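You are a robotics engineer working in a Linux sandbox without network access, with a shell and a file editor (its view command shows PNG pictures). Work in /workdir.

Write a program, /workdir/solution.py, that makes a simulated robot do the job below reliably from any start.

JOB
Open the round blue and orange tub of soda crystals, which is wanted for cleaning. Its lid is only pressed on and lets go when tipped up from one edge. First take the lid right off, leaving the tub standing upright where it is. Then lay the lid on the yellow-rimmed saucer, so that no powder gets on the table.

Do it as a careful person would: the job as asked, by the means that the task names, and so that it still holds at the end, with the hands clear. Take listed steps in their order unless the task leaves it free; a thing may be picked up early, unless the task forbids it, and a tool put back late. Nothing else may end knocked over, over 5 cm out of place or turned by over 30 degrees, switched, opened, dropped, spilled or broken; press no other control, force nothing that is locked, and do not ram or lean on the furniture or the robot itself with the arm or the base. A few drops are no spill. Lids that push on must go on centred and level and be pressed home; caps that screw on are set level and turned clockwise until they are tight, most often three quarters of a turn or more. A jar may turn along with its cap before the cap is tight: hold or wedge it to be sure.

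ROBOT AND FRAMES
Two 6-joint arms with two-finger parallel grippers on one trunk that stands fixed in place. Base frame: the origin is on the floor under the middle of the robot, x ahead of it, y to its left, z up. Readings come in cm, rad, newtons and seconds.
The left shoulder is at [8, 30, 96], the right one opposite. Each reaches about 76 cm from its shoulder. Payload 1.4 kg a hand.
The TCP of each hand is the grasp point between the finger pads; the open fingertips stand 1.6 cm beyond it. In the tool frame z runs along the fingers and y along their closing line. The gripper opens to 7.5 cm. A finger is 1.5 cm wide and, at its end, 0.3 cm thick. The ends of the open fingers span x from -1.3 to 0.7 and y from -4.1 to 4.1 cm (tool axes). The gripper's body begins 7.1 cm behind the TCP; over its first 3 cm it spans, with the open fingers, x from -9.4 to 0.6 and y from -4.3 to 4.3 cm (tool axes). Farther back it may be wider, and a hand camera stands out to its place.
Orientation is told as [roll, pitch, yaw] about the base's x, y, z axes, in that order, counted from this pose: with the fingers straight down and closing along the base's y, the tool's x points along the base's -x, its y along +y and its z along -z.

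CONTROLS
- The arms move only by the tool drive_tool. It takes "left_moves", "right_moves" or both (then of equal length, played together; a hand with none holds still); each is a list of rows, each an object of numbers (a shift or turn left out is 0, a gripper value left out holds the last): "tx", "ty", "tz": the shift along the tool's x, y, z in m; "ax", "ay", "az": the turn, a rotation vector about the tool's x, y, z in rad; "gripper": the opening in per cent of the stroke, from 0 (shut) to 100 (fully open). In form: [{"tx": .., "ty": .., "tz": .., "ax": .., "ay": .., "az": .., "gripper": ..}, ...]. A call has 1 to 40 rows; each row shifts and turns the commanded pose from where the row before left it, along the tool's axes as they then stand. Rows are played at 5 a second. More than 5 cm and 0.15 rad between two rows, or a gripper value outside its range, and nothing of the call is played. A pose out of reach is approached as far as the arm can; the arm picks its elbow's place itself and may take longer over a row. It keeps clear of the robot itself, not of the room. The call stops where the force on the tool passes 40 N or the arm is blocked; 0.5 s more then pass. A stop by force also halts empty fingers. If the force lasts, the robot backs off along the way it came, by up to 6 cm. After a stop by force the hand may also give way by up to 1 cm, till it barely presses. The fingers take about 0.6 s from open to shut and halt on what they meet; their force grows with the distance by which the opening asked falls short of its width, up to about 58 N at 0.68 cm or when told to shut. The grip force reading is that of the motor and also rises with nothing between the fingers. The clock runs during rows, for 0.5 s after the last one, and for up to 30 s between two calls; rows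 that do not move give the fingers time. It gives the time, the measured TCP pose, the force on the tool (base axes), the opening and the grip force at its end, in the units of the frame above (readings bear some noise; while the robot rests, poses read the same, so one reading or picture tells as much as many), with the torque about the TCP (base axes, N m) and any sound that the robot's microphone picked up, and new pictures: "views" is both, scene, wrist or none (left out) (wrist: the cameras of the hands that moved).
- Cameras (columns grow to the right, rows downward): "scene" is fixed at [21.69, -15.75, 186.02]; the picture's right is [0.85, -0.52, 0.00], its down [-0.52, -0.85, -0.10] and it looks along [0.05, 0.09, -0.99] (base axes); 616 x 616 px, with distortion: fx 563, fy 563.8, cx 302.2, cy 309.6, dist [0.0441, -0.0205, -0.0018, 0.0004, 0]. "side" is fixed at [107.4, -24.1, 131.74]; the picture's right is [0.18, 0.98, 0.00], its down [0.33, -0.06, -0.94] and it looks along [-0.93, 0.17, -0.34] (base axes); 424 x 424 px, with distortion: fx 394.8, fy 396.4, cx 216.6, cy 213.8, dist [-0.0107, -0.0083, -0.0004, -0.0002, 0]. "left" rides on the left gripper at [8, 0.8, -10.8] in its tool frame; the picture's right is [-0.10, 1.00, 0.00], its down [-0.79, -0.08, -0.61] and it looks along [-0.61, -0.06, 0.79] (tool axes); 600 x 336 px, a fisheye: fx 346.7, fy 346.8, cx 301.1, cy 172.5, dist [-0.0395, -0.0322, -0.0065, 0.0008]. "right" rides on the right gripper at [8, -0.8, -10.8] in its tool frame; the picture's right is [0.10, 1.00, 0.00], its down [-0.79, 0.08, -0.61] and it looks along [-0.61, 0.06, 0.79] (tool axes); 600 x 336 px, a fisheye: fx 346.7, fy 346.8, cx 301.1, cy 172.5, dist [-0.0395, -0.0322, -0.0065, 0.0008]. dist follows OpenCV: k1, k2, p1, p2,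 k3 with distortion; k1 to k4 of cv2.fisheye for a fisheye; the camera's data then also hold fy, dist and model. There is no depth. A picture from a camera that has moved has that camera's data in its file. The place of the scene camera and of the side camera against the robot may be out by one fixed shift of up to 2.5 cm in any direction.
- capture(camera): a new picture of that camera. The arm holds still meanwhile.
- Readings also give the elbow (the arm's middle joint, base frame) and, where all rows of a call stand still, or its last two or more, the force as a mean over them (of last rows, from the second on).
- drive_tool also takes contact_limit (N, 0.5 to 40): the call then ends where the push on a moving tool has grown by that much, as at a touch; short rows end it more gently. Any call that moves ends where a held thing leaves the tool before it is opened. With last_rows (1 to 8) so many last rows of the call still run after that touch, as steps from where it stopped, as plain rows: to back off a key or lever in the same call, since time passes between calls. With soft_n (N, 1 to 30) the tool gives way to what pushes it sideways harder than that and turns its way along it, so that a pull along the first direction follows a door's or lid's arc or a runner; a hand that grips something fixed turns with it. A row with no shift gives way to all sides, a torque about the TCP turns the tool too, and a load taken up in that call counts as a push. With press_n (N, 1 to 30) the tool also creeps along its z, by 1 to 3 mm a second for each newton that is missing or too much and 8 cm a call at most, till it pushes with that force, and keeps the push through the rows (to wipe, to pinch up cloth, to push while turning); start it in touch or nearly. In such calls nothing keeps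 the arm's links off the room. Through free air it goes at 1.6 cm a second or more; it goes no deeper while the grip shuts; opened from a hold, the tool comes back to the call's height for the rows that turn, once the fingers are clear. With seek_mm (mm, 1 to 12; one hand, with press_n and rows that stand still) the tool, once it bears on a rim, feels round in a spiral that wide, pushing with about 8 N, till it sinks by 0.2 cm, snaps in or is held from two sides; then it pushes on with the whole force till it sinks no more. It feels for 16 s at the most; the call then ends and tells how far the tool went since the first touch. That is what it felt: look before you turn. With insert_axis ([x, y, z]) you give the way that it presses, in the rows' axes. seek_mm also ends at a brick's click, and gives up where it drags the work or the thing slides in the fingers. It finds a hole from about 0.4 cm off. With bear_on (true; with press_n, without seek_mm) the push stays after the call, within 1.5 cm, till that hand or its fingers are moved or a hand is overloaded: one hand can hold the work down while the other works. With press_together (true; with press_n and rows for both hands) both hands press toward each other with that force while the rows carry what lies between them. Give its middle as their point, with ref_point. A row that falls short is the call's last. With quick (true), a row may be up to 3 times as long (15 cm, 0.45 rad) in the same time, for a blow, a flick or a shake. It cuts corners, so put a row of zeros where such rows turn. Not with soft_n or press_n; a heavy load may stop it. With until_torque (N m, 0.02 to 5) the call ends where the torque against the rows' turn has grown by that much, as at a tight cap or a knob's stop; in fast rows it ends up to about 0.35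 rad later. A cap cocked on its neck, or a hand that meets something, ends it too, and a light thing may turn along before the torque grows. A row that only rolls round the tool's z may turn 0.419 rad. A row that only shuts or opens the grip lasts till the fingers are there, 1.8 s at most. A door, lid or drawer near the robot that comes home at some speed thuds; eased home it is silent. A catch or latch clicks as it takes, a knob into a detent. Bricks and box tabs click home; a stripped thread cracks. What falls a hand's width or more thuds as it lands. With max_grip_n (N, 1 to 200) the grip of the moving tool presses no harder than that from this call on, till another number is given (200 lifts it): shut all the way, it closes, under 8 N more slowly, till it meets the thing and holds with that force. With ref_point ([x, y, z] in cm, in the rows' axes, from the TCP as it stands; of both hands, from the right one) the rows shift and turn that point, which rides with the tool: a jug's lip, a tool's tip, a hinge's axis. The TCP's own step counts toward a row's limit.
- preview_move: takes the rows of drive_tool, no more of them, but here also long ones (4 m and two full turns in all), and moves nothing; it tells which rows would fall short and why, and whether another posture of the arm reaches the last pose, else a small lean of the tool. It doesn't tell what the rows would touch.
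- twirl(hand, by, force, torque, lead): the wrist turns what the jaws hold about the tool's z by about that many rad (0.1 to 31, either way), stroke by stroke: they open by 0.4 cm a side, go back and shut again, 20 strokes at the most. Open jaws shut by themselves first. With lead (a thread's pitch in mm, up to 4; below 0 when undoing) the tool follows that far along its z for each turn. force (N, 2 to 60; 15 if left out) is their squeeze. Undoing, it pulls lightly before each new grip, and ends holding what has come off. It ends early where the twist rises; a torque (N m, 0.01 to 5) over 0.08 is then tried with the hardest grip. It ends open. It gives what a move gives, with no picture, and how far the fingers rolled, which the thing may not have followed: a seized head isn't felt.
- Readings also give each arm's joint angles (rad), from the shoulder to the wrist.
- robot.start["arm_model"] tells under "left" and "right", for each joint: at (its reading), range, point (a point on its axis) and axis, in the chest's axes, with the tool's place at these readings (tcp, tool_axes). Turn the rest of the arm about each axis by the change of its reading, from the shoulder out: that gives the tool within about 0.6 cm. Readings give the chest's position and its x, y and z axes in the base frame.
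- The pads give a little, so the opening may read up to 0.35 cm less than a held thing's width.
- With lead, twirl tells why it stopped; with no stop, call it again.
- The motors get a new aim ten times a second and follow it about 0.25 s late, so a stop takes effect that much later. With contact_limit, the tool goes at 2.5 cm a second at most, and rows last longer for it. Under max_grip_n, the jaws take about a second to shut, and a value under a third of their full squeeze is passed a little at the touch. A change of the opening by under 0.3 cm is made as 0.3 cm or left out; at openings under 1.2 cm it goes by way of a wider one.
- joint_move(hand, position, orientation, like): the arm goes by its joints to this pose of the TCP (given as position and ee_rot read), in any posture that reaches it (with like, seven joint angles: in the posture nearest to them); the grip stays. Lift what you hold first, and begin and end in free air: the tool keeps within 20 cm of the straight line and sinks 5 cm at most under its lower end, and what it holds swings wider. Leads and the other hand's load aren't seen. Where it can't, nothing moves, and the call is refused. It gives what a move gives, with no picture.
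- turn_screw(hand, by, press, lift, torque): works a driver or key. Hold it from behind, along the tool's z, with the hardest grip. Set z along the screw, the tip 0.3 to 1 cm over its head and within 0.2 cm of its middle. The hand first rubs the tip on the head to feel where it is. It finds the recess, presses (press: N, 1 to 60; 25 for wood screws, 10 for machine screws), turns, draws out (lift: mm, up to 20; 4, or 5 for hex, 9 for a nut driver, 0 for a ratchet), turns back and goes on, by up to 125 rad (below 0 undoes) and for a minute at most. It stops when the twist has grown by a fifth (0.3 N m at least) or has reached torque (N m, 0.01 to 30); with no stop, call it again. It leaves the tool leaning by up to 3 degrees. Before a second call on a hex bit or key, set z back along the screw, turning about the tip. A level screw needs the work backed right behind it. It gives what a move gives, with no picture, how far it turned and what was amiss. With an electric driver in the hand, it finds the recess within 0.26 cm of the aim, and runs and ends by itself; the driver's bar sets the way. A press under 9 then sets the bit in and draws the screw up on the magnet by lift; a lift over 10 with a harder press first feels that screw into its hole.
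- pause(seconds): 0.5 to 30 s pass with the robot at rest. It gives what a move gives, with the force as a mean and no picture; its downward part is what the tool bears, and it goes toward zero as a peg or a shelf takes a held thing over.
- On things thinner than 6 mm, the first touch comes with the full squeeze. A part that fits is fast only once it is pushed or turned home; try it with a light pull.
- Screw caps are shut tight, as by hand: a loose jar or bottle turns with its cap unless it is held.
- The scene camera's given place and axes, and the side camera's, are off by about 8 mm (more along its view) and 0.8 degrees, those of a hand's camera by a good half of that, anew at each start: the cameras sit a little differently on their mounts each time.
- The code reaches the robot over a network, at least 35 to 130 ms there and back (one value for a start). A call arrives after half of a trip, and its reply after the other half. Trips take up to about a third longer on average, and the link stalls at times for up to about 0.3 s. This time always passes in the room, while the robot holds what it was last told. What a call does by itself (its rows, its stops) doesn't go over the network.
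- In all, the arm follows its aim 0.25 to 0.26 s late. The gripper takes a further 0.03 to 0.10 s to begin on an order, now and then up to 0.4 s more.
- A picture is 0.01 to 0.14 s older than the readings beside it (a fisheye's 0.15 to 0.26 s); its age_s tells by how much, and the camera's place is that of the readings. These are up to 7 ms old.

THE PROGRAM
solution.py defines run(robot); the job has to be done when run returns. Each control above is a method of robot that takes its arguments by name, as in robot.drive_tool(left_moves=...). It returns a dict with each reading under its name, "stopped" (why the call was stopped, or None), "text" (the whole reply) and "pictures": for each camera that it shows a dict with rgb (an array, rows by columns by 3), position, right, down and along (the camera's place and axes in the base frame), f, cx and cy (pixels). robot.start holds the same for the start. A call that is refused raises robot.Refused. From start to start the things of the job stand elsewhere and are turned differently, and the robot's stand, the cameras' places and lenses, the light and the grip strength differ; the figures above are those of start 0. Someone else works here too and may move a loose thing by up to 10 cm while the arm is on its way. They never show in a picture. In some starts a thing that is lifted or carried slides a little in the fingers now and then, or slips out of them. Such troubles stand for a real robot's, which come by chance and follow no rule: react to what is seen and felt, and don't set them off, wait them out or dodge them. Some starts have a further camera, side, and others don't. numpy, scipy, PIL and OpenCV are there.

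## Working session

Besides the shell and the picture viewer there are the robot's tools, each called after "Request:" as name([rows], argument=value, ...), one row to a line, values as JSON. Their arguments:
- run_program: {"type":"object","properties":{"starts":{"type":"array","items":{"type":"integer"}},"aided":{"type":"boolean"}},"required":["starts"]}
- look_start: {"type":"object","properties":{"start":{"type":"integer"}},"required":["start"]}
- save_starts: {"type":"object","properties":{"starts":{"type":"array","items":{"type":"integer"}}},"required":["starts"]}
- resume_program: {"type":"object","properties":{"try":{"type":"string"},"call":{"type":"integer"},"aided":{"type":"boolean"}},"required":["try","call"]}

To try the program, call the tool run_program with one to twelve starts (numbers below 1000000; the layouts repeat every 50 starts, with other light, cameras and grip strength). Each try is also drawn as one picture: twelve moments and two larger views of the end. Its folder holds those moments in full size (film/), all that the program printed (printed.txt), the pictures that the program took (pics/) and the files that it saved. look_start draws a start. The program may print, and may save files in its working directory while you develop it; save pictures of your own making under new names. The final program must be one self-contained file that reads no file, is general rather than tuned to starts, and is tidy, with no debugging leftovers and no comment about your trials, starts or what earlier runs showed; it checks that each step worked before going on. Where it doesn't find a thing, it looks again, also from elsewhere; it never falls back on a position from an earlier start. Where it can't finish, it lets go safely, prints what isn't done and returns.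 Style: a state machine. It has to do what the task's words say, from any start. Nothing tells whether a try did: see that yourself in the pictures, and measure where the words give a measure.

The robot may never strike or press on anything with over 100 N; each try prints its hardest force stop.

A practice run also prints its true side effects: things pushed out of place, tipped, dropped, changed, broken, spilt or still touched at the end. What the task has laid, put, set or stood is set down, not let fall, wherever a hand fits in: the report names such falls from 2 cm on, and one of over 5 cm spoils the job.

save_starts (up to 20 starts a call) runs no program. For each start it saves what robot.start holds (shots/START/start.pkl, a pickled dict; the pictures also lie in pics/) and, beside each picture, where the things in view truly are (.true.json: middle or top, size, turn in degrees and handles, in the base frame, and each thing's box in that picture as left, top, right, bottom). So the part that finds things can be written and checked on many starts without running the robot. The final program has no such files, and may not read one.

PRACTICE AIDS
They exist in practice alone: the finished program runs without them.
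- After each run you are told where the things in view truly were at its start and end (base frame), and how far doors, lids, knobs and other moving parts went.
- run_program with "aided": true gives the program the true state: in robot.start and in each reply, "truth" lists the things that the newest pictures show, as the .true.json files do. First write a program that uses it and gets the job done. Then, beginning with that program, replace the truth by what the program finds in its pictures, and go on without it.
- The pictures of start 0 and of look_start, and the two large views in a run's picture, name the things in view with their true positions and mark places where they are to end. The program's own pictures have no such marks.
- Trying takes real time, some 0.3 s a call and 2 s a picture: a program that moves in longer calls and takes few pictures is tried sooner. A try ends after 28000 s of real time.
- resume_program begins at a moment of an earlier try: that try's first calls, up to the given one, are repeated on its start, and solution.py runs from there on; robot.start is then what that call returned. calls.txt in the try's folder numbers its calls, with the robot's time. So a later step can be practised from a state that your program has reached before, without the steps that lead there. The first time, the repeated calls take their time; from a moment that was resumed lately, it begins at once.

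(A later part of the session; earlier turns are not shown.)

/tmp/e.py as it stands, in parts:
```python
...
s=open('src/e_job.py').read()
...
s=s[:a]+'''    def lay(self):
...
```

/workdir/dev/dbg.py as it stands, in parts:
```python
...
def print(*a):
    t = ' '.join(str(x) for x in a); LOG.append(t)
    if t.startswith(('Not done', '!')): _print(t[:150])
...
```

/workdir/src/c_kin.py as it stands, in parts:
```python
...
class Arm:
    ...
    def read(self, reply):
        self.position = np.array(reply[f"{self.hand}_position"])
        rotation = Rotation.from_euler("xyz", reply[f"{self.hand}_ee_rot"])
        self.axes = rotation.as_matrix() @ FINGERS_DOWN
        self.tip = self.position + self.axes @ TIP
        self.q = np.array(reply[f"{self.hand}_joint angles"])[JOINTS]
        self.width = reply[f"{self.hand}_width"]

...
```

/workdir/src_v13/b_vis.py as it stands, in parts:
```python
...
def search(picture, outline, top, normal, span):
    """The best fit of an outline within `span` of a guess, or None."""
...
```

```bash
cd /workdir && cat pl.sh && cat dev/dbg.py && cat dev/f_pass.py && ./pl.sh 60_1001 . 190 | head -170
```

```text
#!/bin/sh
# pl.sh RUN_START [pattern] [width]: compact log, e.g. pl.sh 17_4
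d=/workdir/runs/$(printf %03d ${1%_*})_start${1#*_}; f=$d/log.txt; [ -f $f ] || f=$d/printed.txt
if [ -n "$S" ]; then e='s/ soda\[[^]]*\]t[0-9]*y[-0-9]*//'; else e='s/ sauc\[[^]]*\]t[0-9]*y[-0-9]*//'; fi
sed -e "$e" -e 's/\(\.[0-9][0-9]\)[0-9]*/\1/g' -e 's/  */ /g' -e 's/\[ /[/g' -e 's/ \]/]/g' $f | grep -E "${2:-.}" | cut -c1-${3:-200}


# ------------------------------------------------ dev logging
import pickle, time
np.set_printoptions(precision=2, suppress=True, linewidth=200)
LAST = {}
_print = print; LOG = []
def print(*a):
    t = ' '.join(str(x) for x in a); LOG.append(t)
    if t.startswith(('Not done', '!')): _print(t[:150])
def _truth(r):
    t = r.get('truth')
    if not t: return ''
    if isinstance(t, dict): t = t.get('things', t)
    LAST.update({x['name']: x for x in t}); T = {x['name']: x for x in t}
    return ' '.join(f"{k[:4]}{T[k]['centre']}t{T[k]['tilt']}y{T[k]['yaw']:.0f}" for k in ('soda crystals tub', 'lid', 'saucer') if k in T).replace(', ', ',')
class Spy:
    def __init__(s, robot): s.r = robot; s.start = robot.start; s.Refused = robot.Refused; s.n = 0
    def __getattr__(s, k): return getattr(s.r, k)
    def capture(s, **kw):
        r = s.r.capture(**kw); s.n += 1; print(f'  #{s.n} cap', kw['camera'], _truth(r)); return r
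    def joint_move(s, **kw):
        s.n += 1; return s.r.joint_move(**kw)
    def drive_tool(s, **kw):
        r = s.r.drive_tool(**kw); s.n += 1; s.last = r; s.kw = kw
        snd = [l for l in r['text'].split('\n') if 'sound' in l.lower() or 'short' in l.lower()]
        if r['stopped'] or snd: print(f'  #{s.n} STOP', r['stopped'], snd)
        return r
JL = []
_drive = Arms.drive
def drive(s, paths, widths=None, **kw):
    before = {a: (a.aim.copy(), a.q.copy()) for a in paths}
    try: _drive(s, paths, widths, **kw)
    finally:
        for a in paths: JL.append(dict(n=s.robot.n, hand=a.hand, aim0=before[a][0], q0=before[a][1], aim=a.aim.copy(), q=a.q.copy(), path=np.array(paths[a]), F=s.robot.last[a.hand + '_wrist_force']))
        r = s.robot.last; o = f"  #{s.robot.n} t{r['time_s']:.0f}"
        for a in paths:
            p, R = a.kin.pose(a.aim)
            o += f" | {a.hand[0]} {a.tip} e{a.position - p} w{a.width:.2f} F{np.round(r[a.hand + '_wrist_force']).astype(int)} m{a.kin.margin(a.q):.2f}"
        print(o, _truth(r))
Arms.drive = drive
def _pack(p):
    if not hasattr(p, 'pk'): p.pk = {**{k: v for k, v in p.__dict__.items() if k not in ('rgb', 'hidden', 'channels', 'darkest')}, 'rgb': cv2.imencode('.png', p.rgb.astype(np.uint8))[1], 'hidden': cv2.imencode('.png', p.hidden)[1]}
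    return p.pk
_fit = fit_outline
FITS = []
def fit_outline(picture, outline, top, normal=UP, *aa, **kw):
    f = _fit(picture, outline, top, normal, *aa, **kw)
    print(f'     fit {outline.__name__[:-8] or 'tub'} {f.top} d{f.top - top} n{np.degrees(f.normal[:2])} {f.found} {f.share:.2f}')
    FITS.append(dict(n=ROBOT.n, outline=outline.__name__, seat=getattr(outline, '__self__', None) and (outline.__self__.shift, outline.__self__.slope), top=top, normal=normal, kw=kw, fit=(f.top, f.normal, f.found, f.share), pic=_pack(picture), truth=dict(LAST)))
    return f
def _wrap(cls, name):
    g = getattr(cls, name)
    def h(*a, **k):
        v = g(*a, **k); print('     ' + name, v); return v
    setattr(cls, name, h)
_wrap(Arm, 'locate'); _wrap(Job, 'lid_gap')
def push_of(arm):
    G = np.column_stack([arm.kin.give(arm.q, e) for e in np.eye(3)]); w = 1 / FRICTION_LAG
    return np.linalg.lstsq(G * w[:, None], (arm.aim - arm.q) * w, rcond=None)[0]
_clamp = Job.press
def clamp(s, at):
    v = _clamp(s, at); SUM.extend('E' * (at.stroke == 0)); s.sq = s.squeeze; print('   SQUEEZE', s.sq, [(push_of(w.arm).round(0), round(float(w.arm.kin.strain(w.arm.q, w.arm.aim)), 2)) for w in s.ways]); return v
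Job.press = clamp
_pry = Job.pry
SUM = []
def pry(s):
    v = _pry(s); print('   POPPED', s.lid_loose, s.sq); SUM.append(f"Q{s.sq:.0f}{'+' if s.lid_loose else '-'}"); return v
Job.pry = pry
_pc = plan_clamp
def _desc(a): return f"{a.arm.hand} in {np.degrees(azimuth_of(a.ahead)):.0f} hd {np.degrees(azimuth_of(a.axes[:,2])):.0f} dip {-np.degrees(np.arcsin(a.axes[2,2])):.0f} s{a.axes[2,1]:.2f} off{a.arm.offset}"
def plan_clamp(arms, layout, *a):
    r = _pc(arms, layout, *a); print('   PLAN', layout.tub, layout.saucer, _desc(r[0]), '|', _desc(r[1]), [round(w.hardship(layout), 1) for w in r]); return r
_pp = plan_pinch
def plan_pinch(arms, layout, *a):
    r = _pp(arms, layout, *a); print('   PLAN', layout.tub, layout.saucer, _desc(r[0]), layout.seating.shift); return r
_fd = find_discs
def find_discs(p, *a):
    r = _fd(p, *a); print('     discs', [(d.centre[:2].round(1), round(float(d.radius), 2), round(float(d.score), 2), round(float(d.band))) for d in r]); return r
_seating = read_seating
def read_seating(*a):
    v = _seating(*a); print('     seating', *((v.shift, np.degrees(v.slope)) if v else ('none',))); return v
def _state(name):
    g = getattr(Job, name)
    def h(s):
        print(name)
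        try: return g(s)
        except Setback as e: print('! ' + name + ':', str(e)[:60]); raise
    setattr(Job, name, h)
def _states():
    for n in 'survey sight_tub clamp pry unclamp sight_lid pinch free draw regrip lift carry line_up lay release check finish recover bring_back put_back ease'.split():
        if hasattr(Job, n): _state(n)
def _result():
    if 'lid' not in LAST: return ''
    L, S = LAST['lid'], LAST['saucer']; return f"lid off {flat_distance(L['centre'], S['centre']):.1f} z{L['centre'][2]} t{L['tilt']} n{ROBOT.n}"
_run = run
def run(robot):
    global ROBOT
    _states(); ROBOT = Spy(robot); print(_truth(robot.start))
    try: _run(ROBOT)
    except Exception:
        import traceback; print('! ' + traceback.format_exc()[-140:]); LOG.append(traceback.format_exc())
    finally: print('!', *SUM, _result()); open('log.txt', 'w').write('\n'.join(LOG) + '\n'); pickle.dump(FITS, open('fits.pkl', 'wb')); pickle.dump(JL, open('joints.pkl', 'wb'))

_ls = lid_stray
def lid_stray(*a):
    v = _ls(*a); t = ''
    if 'lid' in LAST: t = (np.array(LAST['lid']['centre']) - LAST['saucer']['centre'])
    print('     stray', v, 'true', t); return v
_fm = find_marks
def find_marks(*a):
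    v = _fm(*a); print('     marks', v[0], round(float(v[1]), 2)); return v

_bs = body_shift
def body_shift(*a):
    v = _bs(*a); print('     body_shift', round(float(v), 2)); return v

# fault injection: an over-long first stroke (finger passes the skirt); odd variants add a stop after it
import os, re
_m = re.search(r'start(\d+)', os.getcwd()); VARIANT, LAY = divmod(int(_m[1]), 50)
if VARIANT >= 20:
    SUM.append(f'pass{VARIANT % 2}')
    ATTEMPTS = (ATTEMPTS[1]._replace(stroke=4.2),) + ATTEMPTS[1:]
    if VARIANT % 2:
        _th = Job.lid_gap; _c = []
        def lid_gap(s, arm):
            if not _c:
                _c.append(1); s.arms.drive({w.arm: [w.arm.q] for w in s.ways}); raise Setback('injected: blocked')
            return _th(s, arm)
        Job.lid_gap = lid_gap
soda[47.8,-18.1,94.0]t0y87 lid[47.8,-18.1,99.2]t0y87
survey
 #1 t4 | l [33.57 30.03 106.88] e[-0.22 -0.03 -0.15] w7.51 F[-2 0 -1] m0.18 | r [28.23 -46.23 107.01] e[-0.2 0.19 -0.02] w7.51 F[-2 1 -4] m0.18 soda[47.8,-18.1,94.0]t0y87 lid[47.8,-18.1,99.2
 #4 cap scene soda[47.8,-18.1,94.0]t0y87 lid[47.8,-18.1,99.2]t0y87
 discs [(array([52.2, -22.]), 6.38, 1.41, 53), (array([40.8, 16.]), 6.88, 1.28, 2)]
sight_tub
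 PLAN [49.52 -18.99 101.37] [41.58 15.92 92.17] left in -85 hd -55 dip -6 s0.99 off[0. 0. 0.] | right in 75 hd 75 dip 36 s0.00 off[0. 0. 0.] [np.float64(0.0), np.float64(0.0)]
 #5 t12 | l [45.25 -8.96 111.33] e[0.1 0.28 0.45] w7.51 F[1 0 2] m0.57 | r [42.25 -28.43 108.91] e[-0.08 -0.2 0.05] w7.51 F[-4 0 -4] m0.21 soda[47.8,-18.1,94.0]t0y87 lid[47.8,-18.1,99.2]t0y8
 #6 cap left soda[47.8,-18.1,94.0]t0y87 lid[47.8,-18.1,99.2]t0y87
 fit tub [47.77 -18.73 101.41] d[0.98 -2.97 -1.42] n[-4.89 0.18] 294 0.95
 locate [46.91 -18.7 101.2]
 #7 cap right soda[47.8,-18.1,94.0]t0y87 lid[47.8,-18.1,99.2]t0y87
 fit tub [49.3 -18.31 100.81] d[-1.03 -1.96 1.49] n[-7.2 2.14] 308 0.98
 locate [48.25 -18. 100.37]
 PLAN [49.52 -18.99 101.37] [41.58 15.92 92.17] left in -100 hd -80 dip -4 s0.98 off[-2.61 0.29 -0.17] | right in 80 hd 80 dip 36 s0.00 off[-1.27 0.99 -1.] [np.float64(0.0), np.float64(0.0)]
 #8 t20 | l [46.71 -8. 110.8] e[-0.36 0.04 0.09] w0.30 F[-6 4 -1] m0.47 | r [43.47 -28.67 107.85] e[-0.07 0.04 -0.01] w7.51 F[-2 2 -3] m0.17 soda[47.8,-18.1,94.0]t0y87 lid[47.8,-18.1,99.2]t0
 #9 cap left soda[47.8,-18.1,94.0]t0y87 lid[47.8,-18.1,99.2]t0y87
 fit tub [48.15 -18.89 101.44] d[-0.17 -0.38 -0.12] n[-6.07 1.38] 335 0.98
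 locate [47.14 -18.66 101.08]
 #10 cap right soda[47.8,-18.1,94.0]t0y87 lid[47.8,-18.1,99.2]t0y87
 fit tub [49.11 -18.48 100.6] d[0.1 0.13 -0.19] n[-7.12 2.31] 313 0.99
 locate [48.2 -18.19 100.37]
 #11 t24 | l [49.25 -10.71 98.92] e[-0.04 0.19 0.18] w0.30 F[-3 2 2] m0.26 | r [46.73 -24.91 96.13] e[-0.27 -0.24 0.19] w7.51 F[-1 0 0] m0.41 soda[47.8,-18.1,94.0]t0y87 lid[47.8,-18.1,99.2]t
clamp
 #12 cap left soda[47.8,-18.1,94.0]t0y87 lid[47.8,-18.1,99.2]t0y87
 fit tub [46.49 -18.93 101.35] d[-0.43 -0.32 0.31] n[-5.85 1.41] 118 0.89
 locate [46.74 -18.99 101.41]
 #13 t26 | l [48.64 -11.8 98.88] e[0.1 0.09 -0.64] w0.30 F[2 0 -3] m0.27 soda[47.8,-18.1,94.0]t0y87 lid[47.8,-18.1,99.2]t0y87
 #14 cap left soda[47.8,-18.1,94.0]t0y87 lid[47.8,-18.1,99.2]t0y87
 fit tub [46.47 -18.85 101.52] d[-0.01 0.07 0.14] n[-5.84 1.6] 121 0.89
 locate [46.74 -18.93 101.53]
 #15 cap right soda[47.8,-18.1,94.0]t0y87 lid[47.8,-18.1,99.2]t0y87
 fit tub [47.14 -17.67 100.15] d[-0.53 0.34 -0.1] n[-7.57 1.46] 126 0.97
 locate [47.68 -17.78 100.24]
 #16 t27 | r [46.56 -23.62 96.24] e[-0.04 -0.25 -0.45] w7.51 F[4 -3 0] m0.39 soda[47.8,-18.1,94.0]t0y87 lid[47.8,-18.1,99.2]t0y87
 #17 cap right soda[47.8,-18.1,94.0]t0y87 lid[47.8,-18.1,99.2]t0y87
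 fit tub [47.17 -17.56 100.46] d[0.01 0.12 0.26] n[-7.63 1.5] 110 0.90
 locate [47.73 -17.67 100.5]
 #18 t29 | l [48.46 -12.5 99.2] e[-0.05 0.3 0.46] w0.30 F[-3 3 2] m0.27 | r [46.92 -22.62 96.73] e[-0.2 0. -0.47] w7.51 F[3 -1 -1] m0.39 soda[47.8,-18.1,94.0]t0y87 lid[47.8,-18.1,99.2]t0y87
 #19 t30 | l [48.46 -13.24 99.16] e[0.15 0.54 0.43] w0.30 F[-3 5 2] m0.28 | r [46.93 -22.09 96.62] e[-0.03 -0.3 -0.15] w7.51 F[4 -4 1] m0.41 soda[47.8,-18.1,94.0]t0y86 lid[47.8,-18.1,99.2]t0
 #20 t31 | l [48.36 -13.37 99.16] e[1.12 1.36 0.44] w0.30 F[-2 7 2] m0.28 | r [46.9 -21.97 96.61] e[0.13 -1.07 -0.15] w7.51 F[6 -5 1] m0.41 soda[47.9,-18.1,94.0]t0y86 lid[47.9,-18.1,99.2]t0y
 #21 t32 | l [48.3 -13.5 99.21] e[2.16 2.14 0.51] w0.30 F[-2 10 2] m0.29 | r [46.9 -21.89 96.55] e[0.34 -1.86 -0.2] w7.51 F[0 -4 1] m0.41 soda[47.9,-18.1,94.0]t0y86 lid[47.9,-18.1,99.2]t0y86
 #22 t33 | l [48.2 -13.6 99.22] e[3.18 2.92 0.54] w0.30 F[1 10 2] m0.28 | r [46.88 -21.78 96.54] e[0.54 -2.62 -0.21] w7.51 F[-1 -8 0] m0.41 soda[47.9,-18.1,94.0]t0y86 lid[47.9,-18.1,99.2]t0y
 #23 t33 | l [48.14 -13.72 99.24] e[4.24 3.65 0.57] w0.30 F[2 13 1] m0.29 | r [46.88 -21.7 96.55] e[0.76 -3.4 -0.21] w7.51 F[1 -12 3] m0.41 soda[47.9,-18.2,94.0]t0y86 lid[47.9,-18.2,99.2]t0y
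 #24 t34 | l [48.07 -13.82 99.25] e[5.32 4.36 0.6] w0.30 F[-1 17 2] m0.29 | r [46.89 -21.61 96.52] e[1.01 -4.16 -0.26] w7.51 F[2 -14 4] m0.41 soda[47.9,-18.2,94.0]t0y86 lid[47.9,-18.2,99.2]t
 #25 t35 | l [48.04 -13.87 99.27] e[5.86 4.69 0.63] w0.27 F[-1 17 1] m0.29 | r [46.91 -21.56 96.53] e[1.15 -4.53 -0.26] w7.51 F[1 -15 5] m0.41 soda[47.9,-18.2,94.0]t0y86 lid[47.9,-18.2,99.2]
 SQUEEZE 16.5 [(array([-3., -16., -0.]), 0.72), (array([2., 15., -4.]), 0.74)]
pry
 #26 t36 | l [48.11 -13.8 99.67] e[5.89 4.73 -2.56] w0.97 F[-2 20 0] m0.28 soda[47.9,-18.2,94.0]t0y86 lid[47.9,-18.2,99.2]t0y86
 #27 cap left soda[47.9,-18.2,94.0]t0y86 lid[47.9,-18.2,99.2]t0y86
 fit tub [45.98 -19.41 101.67] d[-0.57 -0.53 0.15] n[-6.15 1.69] 120 0.90
 fit tub [45.98 -19.41 101.67] d[-0.57 -0.53 0.15] n[-6.15 1.68] 120 0.90
 #28 t37 | l [48.24 -13.66 101.16] e[6.01 4.86 -1.12] w4.83 F[1 17 -2] m0.24 soda[47.9,-18.4,94.0]t0y86 lid[48.0,-18.3,99.4]t1y87
 #29 cap left soda[47.9,-18.4,94.0]t0y86 lid[48.0,-18.3,99.4]t1y87
 fit body [46.14 -19.61 101.55] d[0.15 -0.2 -0.13] n[-6.06 1.69] 85 0.89
 lid_gap 0.15
 #30 t39 | l [48.16 -13.88 100.89] e[5.97 4.67 2.2] w0.86 F[-1 16 2] m0.25 soda[47.9,-18.4,94.0]t0y86 lid[48.0,-18.1,101.0]t19y86
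 POPPED True 16.5
unclamp
 #31 t41 | l [48.63 -13.38 100.8] e[0.3 0.39 2.02] w0.84 F[-4 4 2] m0.25 | r [47.09 -22.35 96.38] e[0.13 -0.54 -0.37] w7.51 F[4 -2 0] m0.42 soda[47.9,-18.4,94.0]t0y86 lid[48.0,-18.1,100.9]t1
 #32 t42 | l [48.69 -13.36 100.7] e[0.35 0.41 1.92] w2.94 F[-3 3 3] m0.25 soda[47.9,-18.4,94.0]t0y86 lid[48.0,-18.2,99.6]t3y86
 #33 t44 | l [48.64 -10.43 100.35] e[-0.03 -0.23 -0.42] w2.94 F[2 -2 -2] m0.30 | r [46.31 -24.83 96.66] e[-0.26 0.05 0.14] w7.51 F[-4 2 -2] m0.39 soda[47.9,-18.4,94.0]t0y86 lid[48.1,-18.1,99
survey
 #34 t50 | l [33.89 29.86 106.51] e[0.1 -0.19 -0.52] w2.94 F[0 0 -3] m0.20 | r [28.5 -46.3 107.05] e[0.08 0.11 0.02] w7.51 F[3 -2 2] m0.17 soda[47.9,-18.4,94.0]t0y86 lid[48.1,-18.1,99.6]t5y8
 #37 cap scene soda[47.9,-18.4,94.0]t0y86 lid[48.1,-18.1,99.6]t5y86
 discs [(array([52.5, -22.2]), 6.5, 1.43, 50), (array([40.8, 16.]), 6.88, 1.28, 2)]
sight_lid
 PLAN [49.75 -19.22 101.37] [41.58 15.92 92.17] right in 45 hd 45 dip 2 s1.00 off[-2.02 1.55 -0.87] [0. 0. 0.]
 #38 t58 | r [39.16 -24.06 109.99] e[0.25 -0.36 -0.] w7.51 F[3 -3 -1] m0.19 soda[47.9,-18.4,94.0]t0y86 lid[48.1,-18.1,99.6]t5y86
 #39 cap right soda[47.9,-18.4,94.0]t0y86 lid[48.1,-18.1,99.6]t5y86
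 fit lid [47.39 -18.21 102.] d[1.18 -0.14 -0.66] n[-5.2 7.48] 76 0.99
 fit body [47.32 -18.35 102.13] d[-0.07 -0.14 0.13] n[-0.42 8.67] 76 0.73
 seating [-0.15 -0.04 0.51] [-4.79 -1.19 -0.07]
 fit tub [47.72 -18.14 101.93] d[-5.46 -1.3 1.02] n[-0.8 8.61] 274 0.76
 fit tub [47.38 -18.6 101.63] d[-0.12 0.21 0.12] n[-7.23 3.26] 138 0.40
 fit tub [53.79 -14.72 98.99] d[-0.63 0.2 0.87] n[-12.98 -2.78] 103 0.33
 fit tub [53.36 -17.71 97.16] d[2.58 1.05 -1.87] n[-2.74 2.94] 109 0.32
 locate [47.62 -16.99 102.78]
 PLAN [49.75 -19.22 101.37] [41.58 15.92 92.17] right in 45 hd 45 dip 2 s1.00 off[-2.13 2.23 1.41] [-0.15 -0.04 0.51]
 #40 t62 | r [38.92 -23.1 111.81] e[0.14 -0.11 -0.47] w3.02 F[0 -1 -2] m0.23 soda[47.9,-18.4,94.0]t0y86 lid[48.1,-18.1,99.6]t5y86
 #41 cap right soda[47.9,-18.4,94.0]t0y86 lid[48.1,-18.1,99.6]t5y86
 fit lid [48. -18.62 101.95] d[0.51 0.28 -0.25] n[-4.75 7.91] 274 1.00
 fit body [47.94 -18.92 101.86] d[-0.06 -0.3 -0.08] n[-4.82 5.22] 62 0.77
 seating [0. 0.15 0.26] [0.06 2.69 -0.31]
 fit tub [48.04 -18.63 101.94] d[-1.44 -0.41 0.98] n[-4.99 5.49] 333 0.94
 locate [47.16 -17.67 101.66]
 #42 t66 | r [41.47 -23.5 100.87] e[0.06 -0.21 0.46] w3.02 F[0 -1 2] m0.23 soda[47.9,-18.4,94.0]t0y86 lid[48.1,-18.1,99.6]t5y86
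pinch
 #43 cap right soda[47.9,-18.4,94.0]t0y86 lid[48.1,-18.1,99.6]t5y86
 fit tub [46.08 -17.85 101.85] d[-1.02 -0.26 0.26] n[-4.75 4.89] 98 0.69
 fit tub [46.07 -17.85 101.85] d[-0.23 0.18 0.24] n[-4.77 4.87] 96 0.68
 fit tub [48.91 -17.52 102.29] d[0.29 -0.05 0.06] n[-5.52 4.14] 67 0.35
 fit tub [45.64 -19.8 102.12] d[-0.15 0.18 0.15] n[-5.77 3.29] 80 0.44
 locate [46.16 -17.94 101.94]
 #44 t68 | r [40.86 -23.01 101.1] e[0.05 -0.13 -0.25] w3.02 F[3 -2 -1] m0.24 soda[47.9,-18.4,94.0]t0y86 lid[48.1,-18.1,99.6]t5y86
 #45 cap right soda[47.9,-18.4,94.0]t0y86 lid[48.1,-18.1,99.6]t5y86
 fit tub [46.2 -17.83 102.08] d[0.11 0.04 0.14] n[-4.46 5.07] 134 0.74
 fit tub [46.21 -17.83 102.08] d[-0.18 0.03 0.] n[-4.43 5.1] 135 0.75
 fit tub [44.81 -17.9 101.83] d[0.93 0.08 0.02] n[-4.37 5.64] 76 0.53
 fit tub [45.67 -19.85 102.39] d[0.81 0.74 0.07] n[-5.81 3.3] 79 0.43
 locate [46.29 -17.92 102.12]
 #46 t71 | r [41.74 -22.41 101.08] e[-0.27 0.01 0.08] w3.02 F[-4 2 2] m0.27 soda[47.9,-18.4,94.0]t0y86 lid[48.1,-18.1,99.6]t5y86
 #47 t72 | r [42.36 -21.86 101.21] e[-0.4 -0.11 0.13] w3.02 F[-6 -1 2] m0.29 soda[48.1,-18.2,94.0]t0y85 lid[48.2,-17.9,99.6]t5y86
 #48 t74 | r [42.74 -21.85 101.51] e[-0.03 -0.09 0.41] w0.00 F[0 -1 1] m0.29 soda[48.4,-18.0,94.0]t0y85 lid[48.8,-17.5,99.6]t6y84
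! pinch: the fingers missed the lid's rim
recover
 #49 t75 | r [42.78 -21.79 102.79] e[0.02 -0.05 1.65] w2.97 F[-2 -1 5] m0.28 soda[48.4,-18.0,94.0]t0y85 lid[48.8,-17.5,99.6]t6y84
 #50 t77 | r [42.74 -21.74 102.69] e[0.05 -0.07 2.62] w2.94 F[-3 -2 8] m0.28 soda[48.4,-18.0,94.0]t0y85 lid[48.8,-17.5,99.6]t6y84
 #51 t78 | r [42.74 -21.75 102.68] e[0.06 -0.07 2.58] w2.94 F[-4 0 9] m0.28 soda[48.4,-18.0,94.0]t0y85 lid[48.8,-17.5,99.6]t6y84
 #52 t78 | r [42.74 -21.75 102.69] e[0.06 -0.1 2.64] w2.94 F[-2 -2 8] m0.28 soda[48.4,-18.0,94.0]t0y85 lid[48.8,-17.5,99.6]t6y84
 #53 t80 | r [42.74 -21.75 102.69] e[0.07 -0.13 2.6] w2.94 F[-3 -2 8] m0.28 soda[48.4,-18.0,94.0]t0y85 lid[48.8,-17.5,99.6]t6y84
 #54 t82 | r [38.27 -25.49 100.98] e[0.12 0.05 -0.08] w3.00 F[3 0 -2] m0.12 soda[48.4,-18.0,94.0]t0y85 lid[48.8,-17.5,99.6]t6y84
survey
 #55 t86 | l [33.82 29.97 106.76] e[0.03 -0.09 -0.27] w2.94 F[-3 -1 -5] m0.19 | r [28.49 -46.34 107.01] e[0.05 0.08 -0.03] w3.00 F[-2 2 -4] m0.20 soda[48.4,-18.0,94.0]t0y85 lid[48.8,-17.5,99
 #58 cap scene soda[48.4,-18.0,94.0]t0y85 lid[48.8,-17.5,99.6]t6y84
 discs [(array([53.5, -21.8]), 6.38, 1.33, 49), (array([40.8, 16.]), 6.88, 1.29, 2)]
sight_lid
 PLAN [50.68 -18.76 101.37] [41.58 15.92 92.17] right in 30 hd 30 dip 2 s1.00 off[-4.39 0.84 0.75] [0. 0. 0.]
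 #59 t94 | r [34.38 -22.22 113.61] e[0.19 -0.07 0.1] w7.51 F[2 -1 1] m0.45 soda[48.4,-18.0,94.0]t0y85 lid[48.8,-17.5,99.6]t6y84
 #60 cap right soda[48.4,-18.0,94.0]t0y85 lid[48.8,-17.5,99.6]t6y84
 fit lid [48.68 -18.21 103.42] d[-0.69 -0.24 0.15] n[-3.11 7.53] 261 0.95
 fit body [48.51 -18.48 103.49] d[-0.16 -0.27 0.07] n[2.36 6.55] 79 0.77
 seating [-0.15 0.03 0.57] [-5.47 0.98 -0.16]
 fit tub [49.05 -18.21 103.31] d[1.79 0.33 -1.08] n[1.81 6.71] 297 0.80
 fit tub [49.05 -18.21 103.31] d[-0.22 0.16 0.43] n[1.8 6.71] 299 0.80
 locate [49.36 -17.06 104.32]
 PLAN [50.68 -18.76 101.37] [41.58 15.92 92.17] right in -15 hd -15 dip 2 s-1.00 off[-1.32 1.69 2.94] [-0.15 0.03 0.57]
 #61 t103 | r [36.6 -17.34 115.68] e[0.07 -0.2 -0.04] w3.00 F[1 -1 1] m0.20 soda[48.4,-18.0,94.0]t0y85 lid[48.8,-17.5,99.6]t6y84
 #62 cap right soda[48.4,-18.0,94.0]t0y85 lid[48.8,-17.5,99.6]t6y84
 fit lid [47.57 -16.39 102.61] d[0.15 0.11 0.06] n[-0.21 0.17] 275 1.00
 fit body [47.31 -16.7 102.72] d[-0.26 -0.31 0.12] n[0.62 -1.32] 51 0.64
 seating [0. 0. 0.] [0. 0. 0.]
 fit tub [47.43 -16.44 102.69] d[0.01 0.07 0.15] n[0.21 0.33] 318 0.89
 locate [47.48 -16.36 102.74]
 PLAN [50.68 -18.76 101.37] [41.58 15.92 92.17] right in -7 hd -7 dip 2 s-1.00 off[-3.2 2.39 1.37] [0. 0. 0.]
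 #63 t106 | r [34.84 -17.19 114.09] e[0.17 -0.09 -0.04] w3.00 F[2 2 2] m0.18 soda[48.4,-18.0,94.0]t0y85 lid[48.8,-17.5,99.6]t6y84
 #64 cap right soda[48.4,-18.0,94.0]t0y85 lid[48.8,-17.5,99.6]t6y84
 fit lid [47.45 -16.4 102.68] d[0.36 0.13 -0.18] n[-0.13 -0.15] 272 0.99
 fit body [47.17 -16.79 102.62] d[-0.28 -0.39 -0.06] n[0.46 -2.39] 60 0.73
 seating [-0.04 0.15 0.24] [-0.59 2.23 0.05]
 fit tub [47.34 -16.44 102.73] d[0.26 0.09 -0.13] n[0.66 -1.99] 327 0.92
 locate [47.47 -16.83 102.85]
 #65 t110 | r [39.31 -15.65 102.28] e[-0.15 0.13 0.3] w3.00 F[-1 0 2] m0.30 soda[48.4,-18.0,94.0]t0y85 lid[48.8,-17.5,99.6]t6y84
pinch
 #66 cap right soda[48.4,-18.0,94.0]t0y85 lid[48.8,-17.5,99.6]t6y84
 fit tub [46.03 -17.68 103.] d[-1.45 -0.83 0.29] n[-0.91 -1.63] 74 0.63
 fit tub [46.04 -17.68 103.] d[-0.68 -0.12 0.55] n[-0.85 -1.63] 74 0.63
 fit tub [46.05 -17.68 103.] d[-2.8 -1.49 0.65] n[-0.82 -1.62] 74 0.63
 fit tub [46.1 -19.79 102.5] d[0.04 0.01 0.02] n[4.58 -0.78] 62 0.51
 locate None
! pinch: the tub and its lid are not where they were
recover
 #67 t113 | r [39.31 -15.66 102.27] e[-0.15 0.12 0.29] w3.00 F[-3 0 2] m0.30 soda[48.4,-18.0,94.0]t0y85 lid[48.8,-17.5,99.6]t6y84
 #68 t114 | r [36.6 -15.38 102.3] e[0.18 0.15 -0.15] w3.00 F[3 2 -1] m0.22 soda[48.4,-18.0,94.0]t0y85 lid[48.8,-17.5,99.6]t6y84
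survey
 #69 t120 | l [33.85 30.01 106.9] e[0.05 -0.05 -0.13] w2.94 F[0 0 -2] m0.19 | r [28.39 -46.44 107.] e[-0.04 -0.01 -0.04] w3.00 F[0 2 0] m0.19 soda[48.4,-18.0,94.0]t0y85 lid[48.8,-17.5,99.6]t
 #72 cap scene soda[48.4,-18.0,94.0]t0y85 lid[48.8,-17.5,99.6]t6y84
 discs [(array([53.5, -21.8]), 6.38, 1.32, 49), (array([40.8, 16.]), 6.88, 1.28, 2)]
sight_lid
 PLAN [50.68 -18.76 101.37] [41.58 15.92 92.17] right in 7 hd 7 dip 2 s-1.00 off[-3.2 1.92 1.48] [0. 0. 0.]
 #73 t128 | r [33.3 -21.55 116.35] e[0.03 -0.01 0.2] w7.48 F[3 1 3] m0.53 soda[48.4,-18.0,94.0]t0y85 lid[48.8,-17.5,99.6]t6y84
 #74 cap right soda[48.4,-18.0,94.0]t0y85 lid[48.8,-17.5,99.6]t6y84
 fit lid [48.09 -16.37 104.37] d[1.21 0.73 -0.59] n[-1.56 0.73] 268 0.98
 fit body [48.01 -16.57 104.03] d[-0.08 -0.2 -0.34] n[-1.72 -0.57] 61 0.74
 seating [0. 0. 0.] [0. 0. 0.]
 fit tub [47.91 -16.48 104.45] d[1.03 0.62 -0.5] n[-1.16 0.95] 311 0.88
 locate [47.67 -16.28 104.24]
 PLAN [50.68 -18.76 101.37] [41.58 15.92 92.17] right in 30 hd 30 dip 2 s1.00 off[-3.01 2.47 2.87] [0. 0. 0.]
 #75 t137 | r [33.68 -21.38 117.18] e[0.14 -0.16 -0.35] w2.97 F[-2 -2 -3] m0.50 soda[48.4,-18.0,94.0]t0y85 lid[48.8,-17.5,99.6]t6y84
 #76 cap right soda[48.4,-18.0,94.0]t0y85 lid[48.8,-17.5,99.6]t6y84
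```

```bash
cd /workdir && cat dev/dv.py | head -60; ls runs | tail -5; ls runs | wc -l; nproc; cat > dev/t90.py <<'E'
import glob,pickle,re,numpy as np
out=[]
for d in sorted(glob.glob('/workdir/runs/0[4-9]*_start*')):
    try: F=pickle.load(open(d+'/fits.pkl','rb'))
    except Exception as e: continue
    seen=set()
    for i,f in enumerate(F):
        if f['outline']=='lid_outline' and f['n'] not in seen and 'lid' in f['truth']:
            seen.add(f['n'])
            same=[g for g in F if g['n']==f['n']]
            out.append(dict(run=d.split('/')[-1],n=f['n'],pic=f['pic'],truth=f['truth'],fits=[{k:v for k,v in g.items() if k not in('pic','truth')} for g in same]))
pickle.dump(out,open('/workdir/v/seat.pkl','wb'))
print(len(out))
for o in out:
    T=o['truth']; s=np.array(T['lid']['centre'])-T['soda crystals tub']['centre']
    if T['lid']['tilt']>1 or np.hypot(*s[:2])>0.25: print(o['run'],o['n'],s.round(1),T['lid']['tilt'],T['soda crystals tub']['tilt'])
print(out[-1]['truth']['lid'])
E
python3 dev/t90.py
```

```text
import pickle,json,time,glob,sys,os
for f in ('a_head','b_vis','c_kin'): exec(open(f'/workdir/src/{f}.py').read())
np.set_printoptions(precision=2,suppress=True,linewidth=170)
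def load_pic(path):
    d=json.load(open(path[:-4]+'.json')); d['rgb']=cv2.imread(path)[:,:,::-1]; return d
def draw(p,outline,top,normal,scale=1.5,col=(0,255,0),im=None):
    if im is None:
        im=p.rgb[:,:,::-1].copy(); im[p.hidden>0]=im[p.hidden>0]*0.7+[60,0,60]
        im=cv2.resize(im.astype(np.uint8),None,fx=scale,fy=scale,interpolation=cv2.INTER_CUBIC)
    for pts,_,_,keep,_ in outline(p.position,top,normal):
        for u in p.project(pts[keep]): cv2.circle(im,tuple(np.round((u+.5)*scale-.5).astype(int)),1,col,-1)
    return im
def grid(ims,n,out='/workdir/v/a.png'):
    H=max(i.shape[0] for i in ims); W=max(i.shape[1] for i in ims)
    ims=[np.pad(i,((0,H-i.shape[0]),(0,W-i.shape[1]),(0,0))) for i in ims]
    while len(ims)%n: ims.append(ims[0]*0)
    cv2.imwrite(out,np.vstack([np.hstack(ims[k:k+n]) for k in range(0,len(ims),n)]))

def unpack(d):
    p=Picture.__new__(Picture); p.__dict__.update(d); p.rgb=cv2.imdecode(d['rgb'],1).astype(np.float32); p.hidden=cv2.imdecode(d['hidden'],0); p.channels={}; p.darkest=p.rgb.min(2); return p
def load_fits(run):
    a,_,b=str(run).partition("_"); return pickle.load(open(glob.glob(f"/workdir/runs/{int(a):03d}_start{b or chr(42)}/fits.pkl")[0],"rb"))
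060_start196
060_start246
060_start296
060_start346
060_start396
330
2
468
040_start11 115 [-3.1 27.8 -3.3] 6 0
040_start2 203 [-11.2  22.9  -3.3] 5 0
040_start21 78 [-19.2  12.1  -3.3] 6 0
040_start27 77 [12.3 18.9 -3.2] 6 0
040_start6 76 [ -0.8 -30.   -3.2] 7 0
040_start66 77 [ 0.1 31.2 -3.2] 8 0
040_start69 77 [ 1.4 29.7 -3.2] 9 0
040_start75 79 [ 1.1 22.6 -3.2] 8 0
040_start8 106 [-14.6  39.7  -3.3] 6 0
040_start85 77 [ 1.3 33.  -3.3] 6 0
040_start9 80 [-13.1  18.4  -3.2] 6 0
041_start16 97 [-2.2 -1.7  5.5] 8 0
041_start16 99 [-2.2 -1.7  5.5] 8 0
041_start16 113 [-2.3 -1.7  5.5] 8 0
041_start16 115 [-2.3 -1.7  5.5] 8 0
043_start0 37 [-0.1  0.2  5.6] 3 0
043_start0 39 [-0.1  0.2  5.6] 3 0
048_start71 109 [ 0.  -0.2  5.7] 4 0
048_start71 111 [ 0.  -0.2  5.7] 4 0
048_start71 121 [ 0.  -0.2  5.7] 4 0
048_start71 123 [ 0.  -0.2  5.7] 4 0
048_start71 133 [ 0.  -0.2  5.7] 4 0
048_start71 135 [ 0.  -0.2  5.7] 4 0
050_start131 76 [-2.7  0.9  5.5] 8 0
050_start131 78 [-2.7  0.9  5.5] 8 0
050_start132 77 [-0.7  2.8  5.5] 8 0
050_start132 79 [-0.7  2.8  5.5] 8 0
050_start132 81 [-0.7  2.8  5.5] 8 0
050_start132 83 [-0.7  2.8  5.5] 8 0
050_start278 101 [-3.1 -3.7  5.3] 11 0
050_start278 103 [-3.1 -3.7  5.3] 11 0
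050_start278 117 [-3.1 -3.9  5.3] 13 0
050_start278 119 [-3.1 -3.9  5.3] 13 0
050_start278 129 [-3.1 -3.9  5.3] 13 0
050_start278 131 [-3.1 -3.9  5.3] 13 0
050_start278 141 [-3.1 -3.9  5.3] 13 0
050_start278 143 [-3.1 -3.9  5.3] 13 0
050_start278 155 [-1.7 -3.   5.5] 9 0
050_start278 157 [-1.7 -3.   5.5] 9 0
050_start278 159 [-1.7 -3.   5.5] 9 0
050_start278 169 [-1.7 -3.   5.5] 9 0
050_start278 171 [-1.7 -3.   5.5] 9 0
050_start278 173 [-1.7 -3.   5.5] 9 0
050_start278 175 [-1.7 -3.   5.5] 9 0
050_start279 76 [-0.9  3.2  5.5] 9 0
050_start279 78 [-0.9  3.2  5.5] 9 0
050_start79 35 [0.1 0.1 5.6] 3 0
050_start79 37 [0.1 0.1 5.6] 3 0
051_start255 82 [-0.8  3.2  5.5] 8 0
051_start255 84 [-0.8  3.2  5.5] 8 0
051_start262 108 [-3.4 -1.9  5.4] 10 0
051_start262 110 [-3.4 -1.9  5.4] 10 0
051_start270 77 [-1.8  3.2  5.5] 9 0
051_start270 79 [-1.8  3.2  5.5] 9 0
051_start278 82 [-2.4 -2.5  5.5] 9 0
051_start278 84 [-2.4 -2.5  5.5] 9 0
051_start278 86 [-2.4 -2.5  5.5] 9 0
051_start278 88 [-2.4 -2.5  5.5] 9 0
051_start278 99 [-2.4 -2.5  5.5] 9 0
051_start278 101 [-2.4 -2.5  5.5] 9 0
051_start279 34 [0.1 0.3 5.6] 3 0
051_start279 36 [0.1 0.3 5.6] 3 0
051_start279 79 [-1.   3.5  5.5] 9 0
051_start279 81 [-1.   3.5  5.5] 9 0
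051_start283 79 [-2.4 -2.7  5.5] 9 0
051_start283 81 [-2.4 -2.7  5.5] 9 0
051_start283 83 [-2.4 -2.7  5.5] 9 0
051_start283 85 [-2.4 -2.7  5.5] 9 0
051_start283 95 [-2.4 -2.7  5.5] 9 0
051_start283 97 [-2.4 -2.7  5.5] 9 0
051_start283 99 [-2.4 -2.7  5.5] 9 0
051_start283 101 [-2.4 -2.7  5.5] 9 0
052_start278 77 [-2.2 -2.6  5.5] 9 0
052_start278 79 [-2.2 -2.6  5.5] 9 0
052_start278 81 [-2.2 -2.6  5.5] 9 0
052_start283 81 [-2.4 -2.8  5.4] 9 0
052_start283 83 [-2.4 -2.8  5.4] 9 0
052_start283 85 [-2.4 -2.8  5.4] 9 0
052_start283 87 [-2.4 -2.8  5.4] 9 0
052_start283 89 [-2.4 -2.8  5.4] 9 0
052_start283 99 [-2.4 -2.8  5.4] 9 0
052_start283 101 [-2.4 -2.8  5.4] 9 0
052_start283 103 [-2.4 -2.8  5.4] 9 0
052_start304 77 [ 0.6 -1.6  5.6] 7 0
052_start304 79 [ 0.6 -1.6  5.6] 7 0
052_start304 81 [ 0.6 -1.6  5.6] 7 0
052_start304 99 [ 0.6 -1.6  5.6] 7 0
052_start304 101 [ 0.6 -1.6  5.6] 7 0
052_start304 103 [ 0.6 -1.6  5.6] 7 0
052_start304 105 [ 0.6 -1.6  5.6] 7 0
052_start304 115 [ 0.4 -2.1  5.6] 7 0
052_start304 117 [ 0.4 -2.1  5.6] 7 0
052_start304 127 [ 0.5 -2.1  5.6] 7 0
052_start304 129 [ 0.5 -2.1  5.6] 7 0
052_start304 139 [ 0.5 -2.1  5.6] 7 0
052_start304 141 [ 0.5 -2.1  5.6] 7 0
052_start304 143 [ 0.5 -2.1  5.6] 7 0
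052_start310 36 [0.  0.1 5.5] 2 0
052_start310 38 [0.  0.1 5.5] 2 0
052_start310 61 [-0.3  1.   5.6] 6 0
052_start310 63 [-0.3  1.   5.6] 6 0
052_start310 65 [-0.3  1.   5.6] 6 0
052_start322 67 [ 0.4 -0.8  5.6] 6 0
052_start322 69 [ 0.4 -0.8  5.6] 6 0
052_start322 71 [ 0.4 -0.8  5.6] 6 0
052_start356 65 [-2.1 -1.4  5.6] 8 0
052_start356 67 [-2.1 -1.4  5.6] 8 0
052_start364 61 [ 3.9 -0.1  5.4] 9 0
052_start364 63 [ 3.9 -0.1  5.4] 9 0
052_start364 65 [ 3.9 -0.1  5.4] 9 0
052_start364 67 [ 3.9 -0.1  5.4] 9 0
052_start364 76 [ 3.9 -0.1  5.4] 9 0
052_start364 78 [ 3.9 -0.1  5.4] 9 0
052_start375 61 [-1.   2.5  5.6] 8 0
052_start375 63 [-1.   2.5  5.6] 8 0
052_start375 65 [-1.   2.5  5.6] 8 0
052_start375 67 [-1.   2.5  5.6] 8 0
052_start375 69 [-1.   2.5  5.6] 8 0
052_start375 79 [-1.   2.5  5.6] 8 0
052_start375 86 [-1.   2.5  5.6] 8 0
052_start375 88 [-1.   2.5  5.6] 8 0
052_start375 90 [-1.   2.5  5.6] 8 0
053_start304 66 [ 0.4 -0.6  5.6] 6 0
053_start304 68 [ 0.4 -0.6  5.6] 6 0
053_start304 87 [ 0.3 -0.6  5.6] 6 0
053_start304 89 [ 0.3 -0.6  5.6] 6 0
053_start304 105 [ 0.4 -0.6  5.6] 6 0
053_start304 107 [ 0.4 -0.6  5.6] 6 0
053_start315 64 [0.1 0.6 5.6] 6 0
053_start315 66 [0.1 0.6 5.6] 6 0
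053_start333 62 [0.4 0.6 5.6] 6 0
053_start333 64 [0.4 0.6 5.6] 6 0
054_start520 100 [-0.2  0.1  5.6] 4 0
054_start520 102 [-0.2  0.1  5.6] 4 0
055_start569 38 [-0.1  0.1  5.6] 3 0
055_start569 40 [-0.1  0.1  5.6] 3 0
059_start146 123 [-23.5  41.1   9.1] 86 0
059_start146 131 [-23.5  41.1   9.1] 86 0
059_start146 139 [-23.5  41.1   9.1] 86 0
059_start146 147 [-23.5  41.1   9.1] 86 0
059_start146 155 [-23.5  41.1   9.1] 86 0
060_start1001 39 [0.2 0.3 5.6] 5 0
060_start1001 41 [0.2 0.3 5.6] 5 0
060_start1001 60 [0.4 0.5 5.6] 6 0
060_start1001 62 [0.4 0.5 5.6] 6 0
060_start1001 64 [0.4 0.5 5.6] 6 0
060_start1001 74 [0.4 0.5 5.6] 6 0
060_start1001 76 [0.4 0.5 5.6] 6 0
060_start1001 92 [0.4 0.5 5.6] 6 0
060_start1001 94 [0.4 0.5 5.6] 6 0
060_start1001 116 [0.4 0.6 5.6] 6 0
060_start1001 118 [0.4 0.6 5.6] 6 0
060_start1001 120 [0.4 0.6 5.6] 6 0
060_start1001 132 [0.4 0.6 5.6] 6 0
060_start1001 134 [0.4 0.6 5.6] 6 0
060_start1001 154 [0.4 0.6 5.6] 6 0
060_start1001 156 [0.4 0.6 5.6] 6 0
060_start1058 59 [-0.1  0.2  5.6] 4 0
060_start1058 61 [-0.1  0.2  5.6] 4 0
{'name': 'lid', 'centre': [63.4, -12.1, 99.3], 'size': [11.8, 11.8, 1.0], 'yaw': 130.0, 'tilt': 0, 'foot_top_z': [98.9, 99.8]}
```

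```bash
cd /workdir && cat > dev/t91.py <<'E'
# collect first near look of each pinch (and far looks) with truth
import glob,pickle,re,numpy as np
out=[]
for d in sorted(glob.glob('/workdir/runs/0[4-9]*_start*')):
    if d.split('/')[-1]<'045': continue
    try: F=pickle.load(open(d+'/fits.pkl','rb')); L=open(d+'/log.txt').read().split('\n')
    except Exception as e: continue
    st=None; kinds={}; az=None
    for l in L:
        if re.match(r'^[a-z_]+$',l): st=l
        m=re.search(r'PLAN.* in (-?\d+) hd',l)
        if m: az=int(m[1])
        m=re.match(r'\s*#(\d+) cap (left|right)',l)
        if m and st in('pinch','sight_lid'): kinds[int(m[1])]=(st,az)
    for n,(st,az) in kinds.items():
        same=[g for g in F if g['n']==n]
        if not same or 'lid' not in same[0]['truth']: continue
        T=same[0]['truth']; s=np.array(T['lid']['centre'])-T['soda crystals tub']['centre']
        if np.hypot(*s[:2])>6: continue
        out.append(dict(run=d.split('/')[-1],n=n,st=st,az=az,pic=same[0]['pic'],s=s,tilt=T['lid']['tilt'],fits=[{k:v for k,v in g.items() if k not in('pic','truth')} for g in same]))
pickle.dump(out,open('/workdir/v/seat.pkl','wb'))
import collections
print(collections.Counter((o['st'],'sq' if o['tilt']<2 else 'ck' if np.hypot(*o['s'][:2])<1.3 else 'ask') for o in out))
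print(collections.Counter((o['tilt'],round(o['s'][2],1),round(np.hypot(*o['s'][:2]),1)) for o in out if np.hypot(*o['s'][:2])<1.3))
E
python3 dev/t91.py
```

```text
Counter({('sight_lid', 'sq'): 227, ('pinch', 'sq'): 123, ('sight_lid', 'ask'): 101, ('sight_lid', 'ck'): 50, ('pinch', 'ask'): 50, ('pinch', 'ck'): 42})
Counter({(0, np.float64(5.3), np.float64(0.0)): 207, (0, np.float64(5.3), np.float64(0.1)): 133, (6, np.float64(5.6), np.float64(0.7)): 31, (6, np.float64(5.6), np.float64(0.6)): 17, (4, np.float64(5.7), np.float64(0.2)): 11, (0, np.float64(5.2), np.float64(0.0)): 10, (4, np.float64(5.6), np.float64(0.2)): 7, (3, np.float64(5.6), np.float64(0.1)): 6, (6, np.float64(5.6), np.float64(1.0)): 5, (6, np.float64(5.6), np.float64(0.9)): 5, (5, np.float64(5.6), np.float64(0.4)): 4, (3, np.float64(5.6), np.float64(0.3)): 3, (2, np.float64(5.5), np.float64(0.1)): 3})
```

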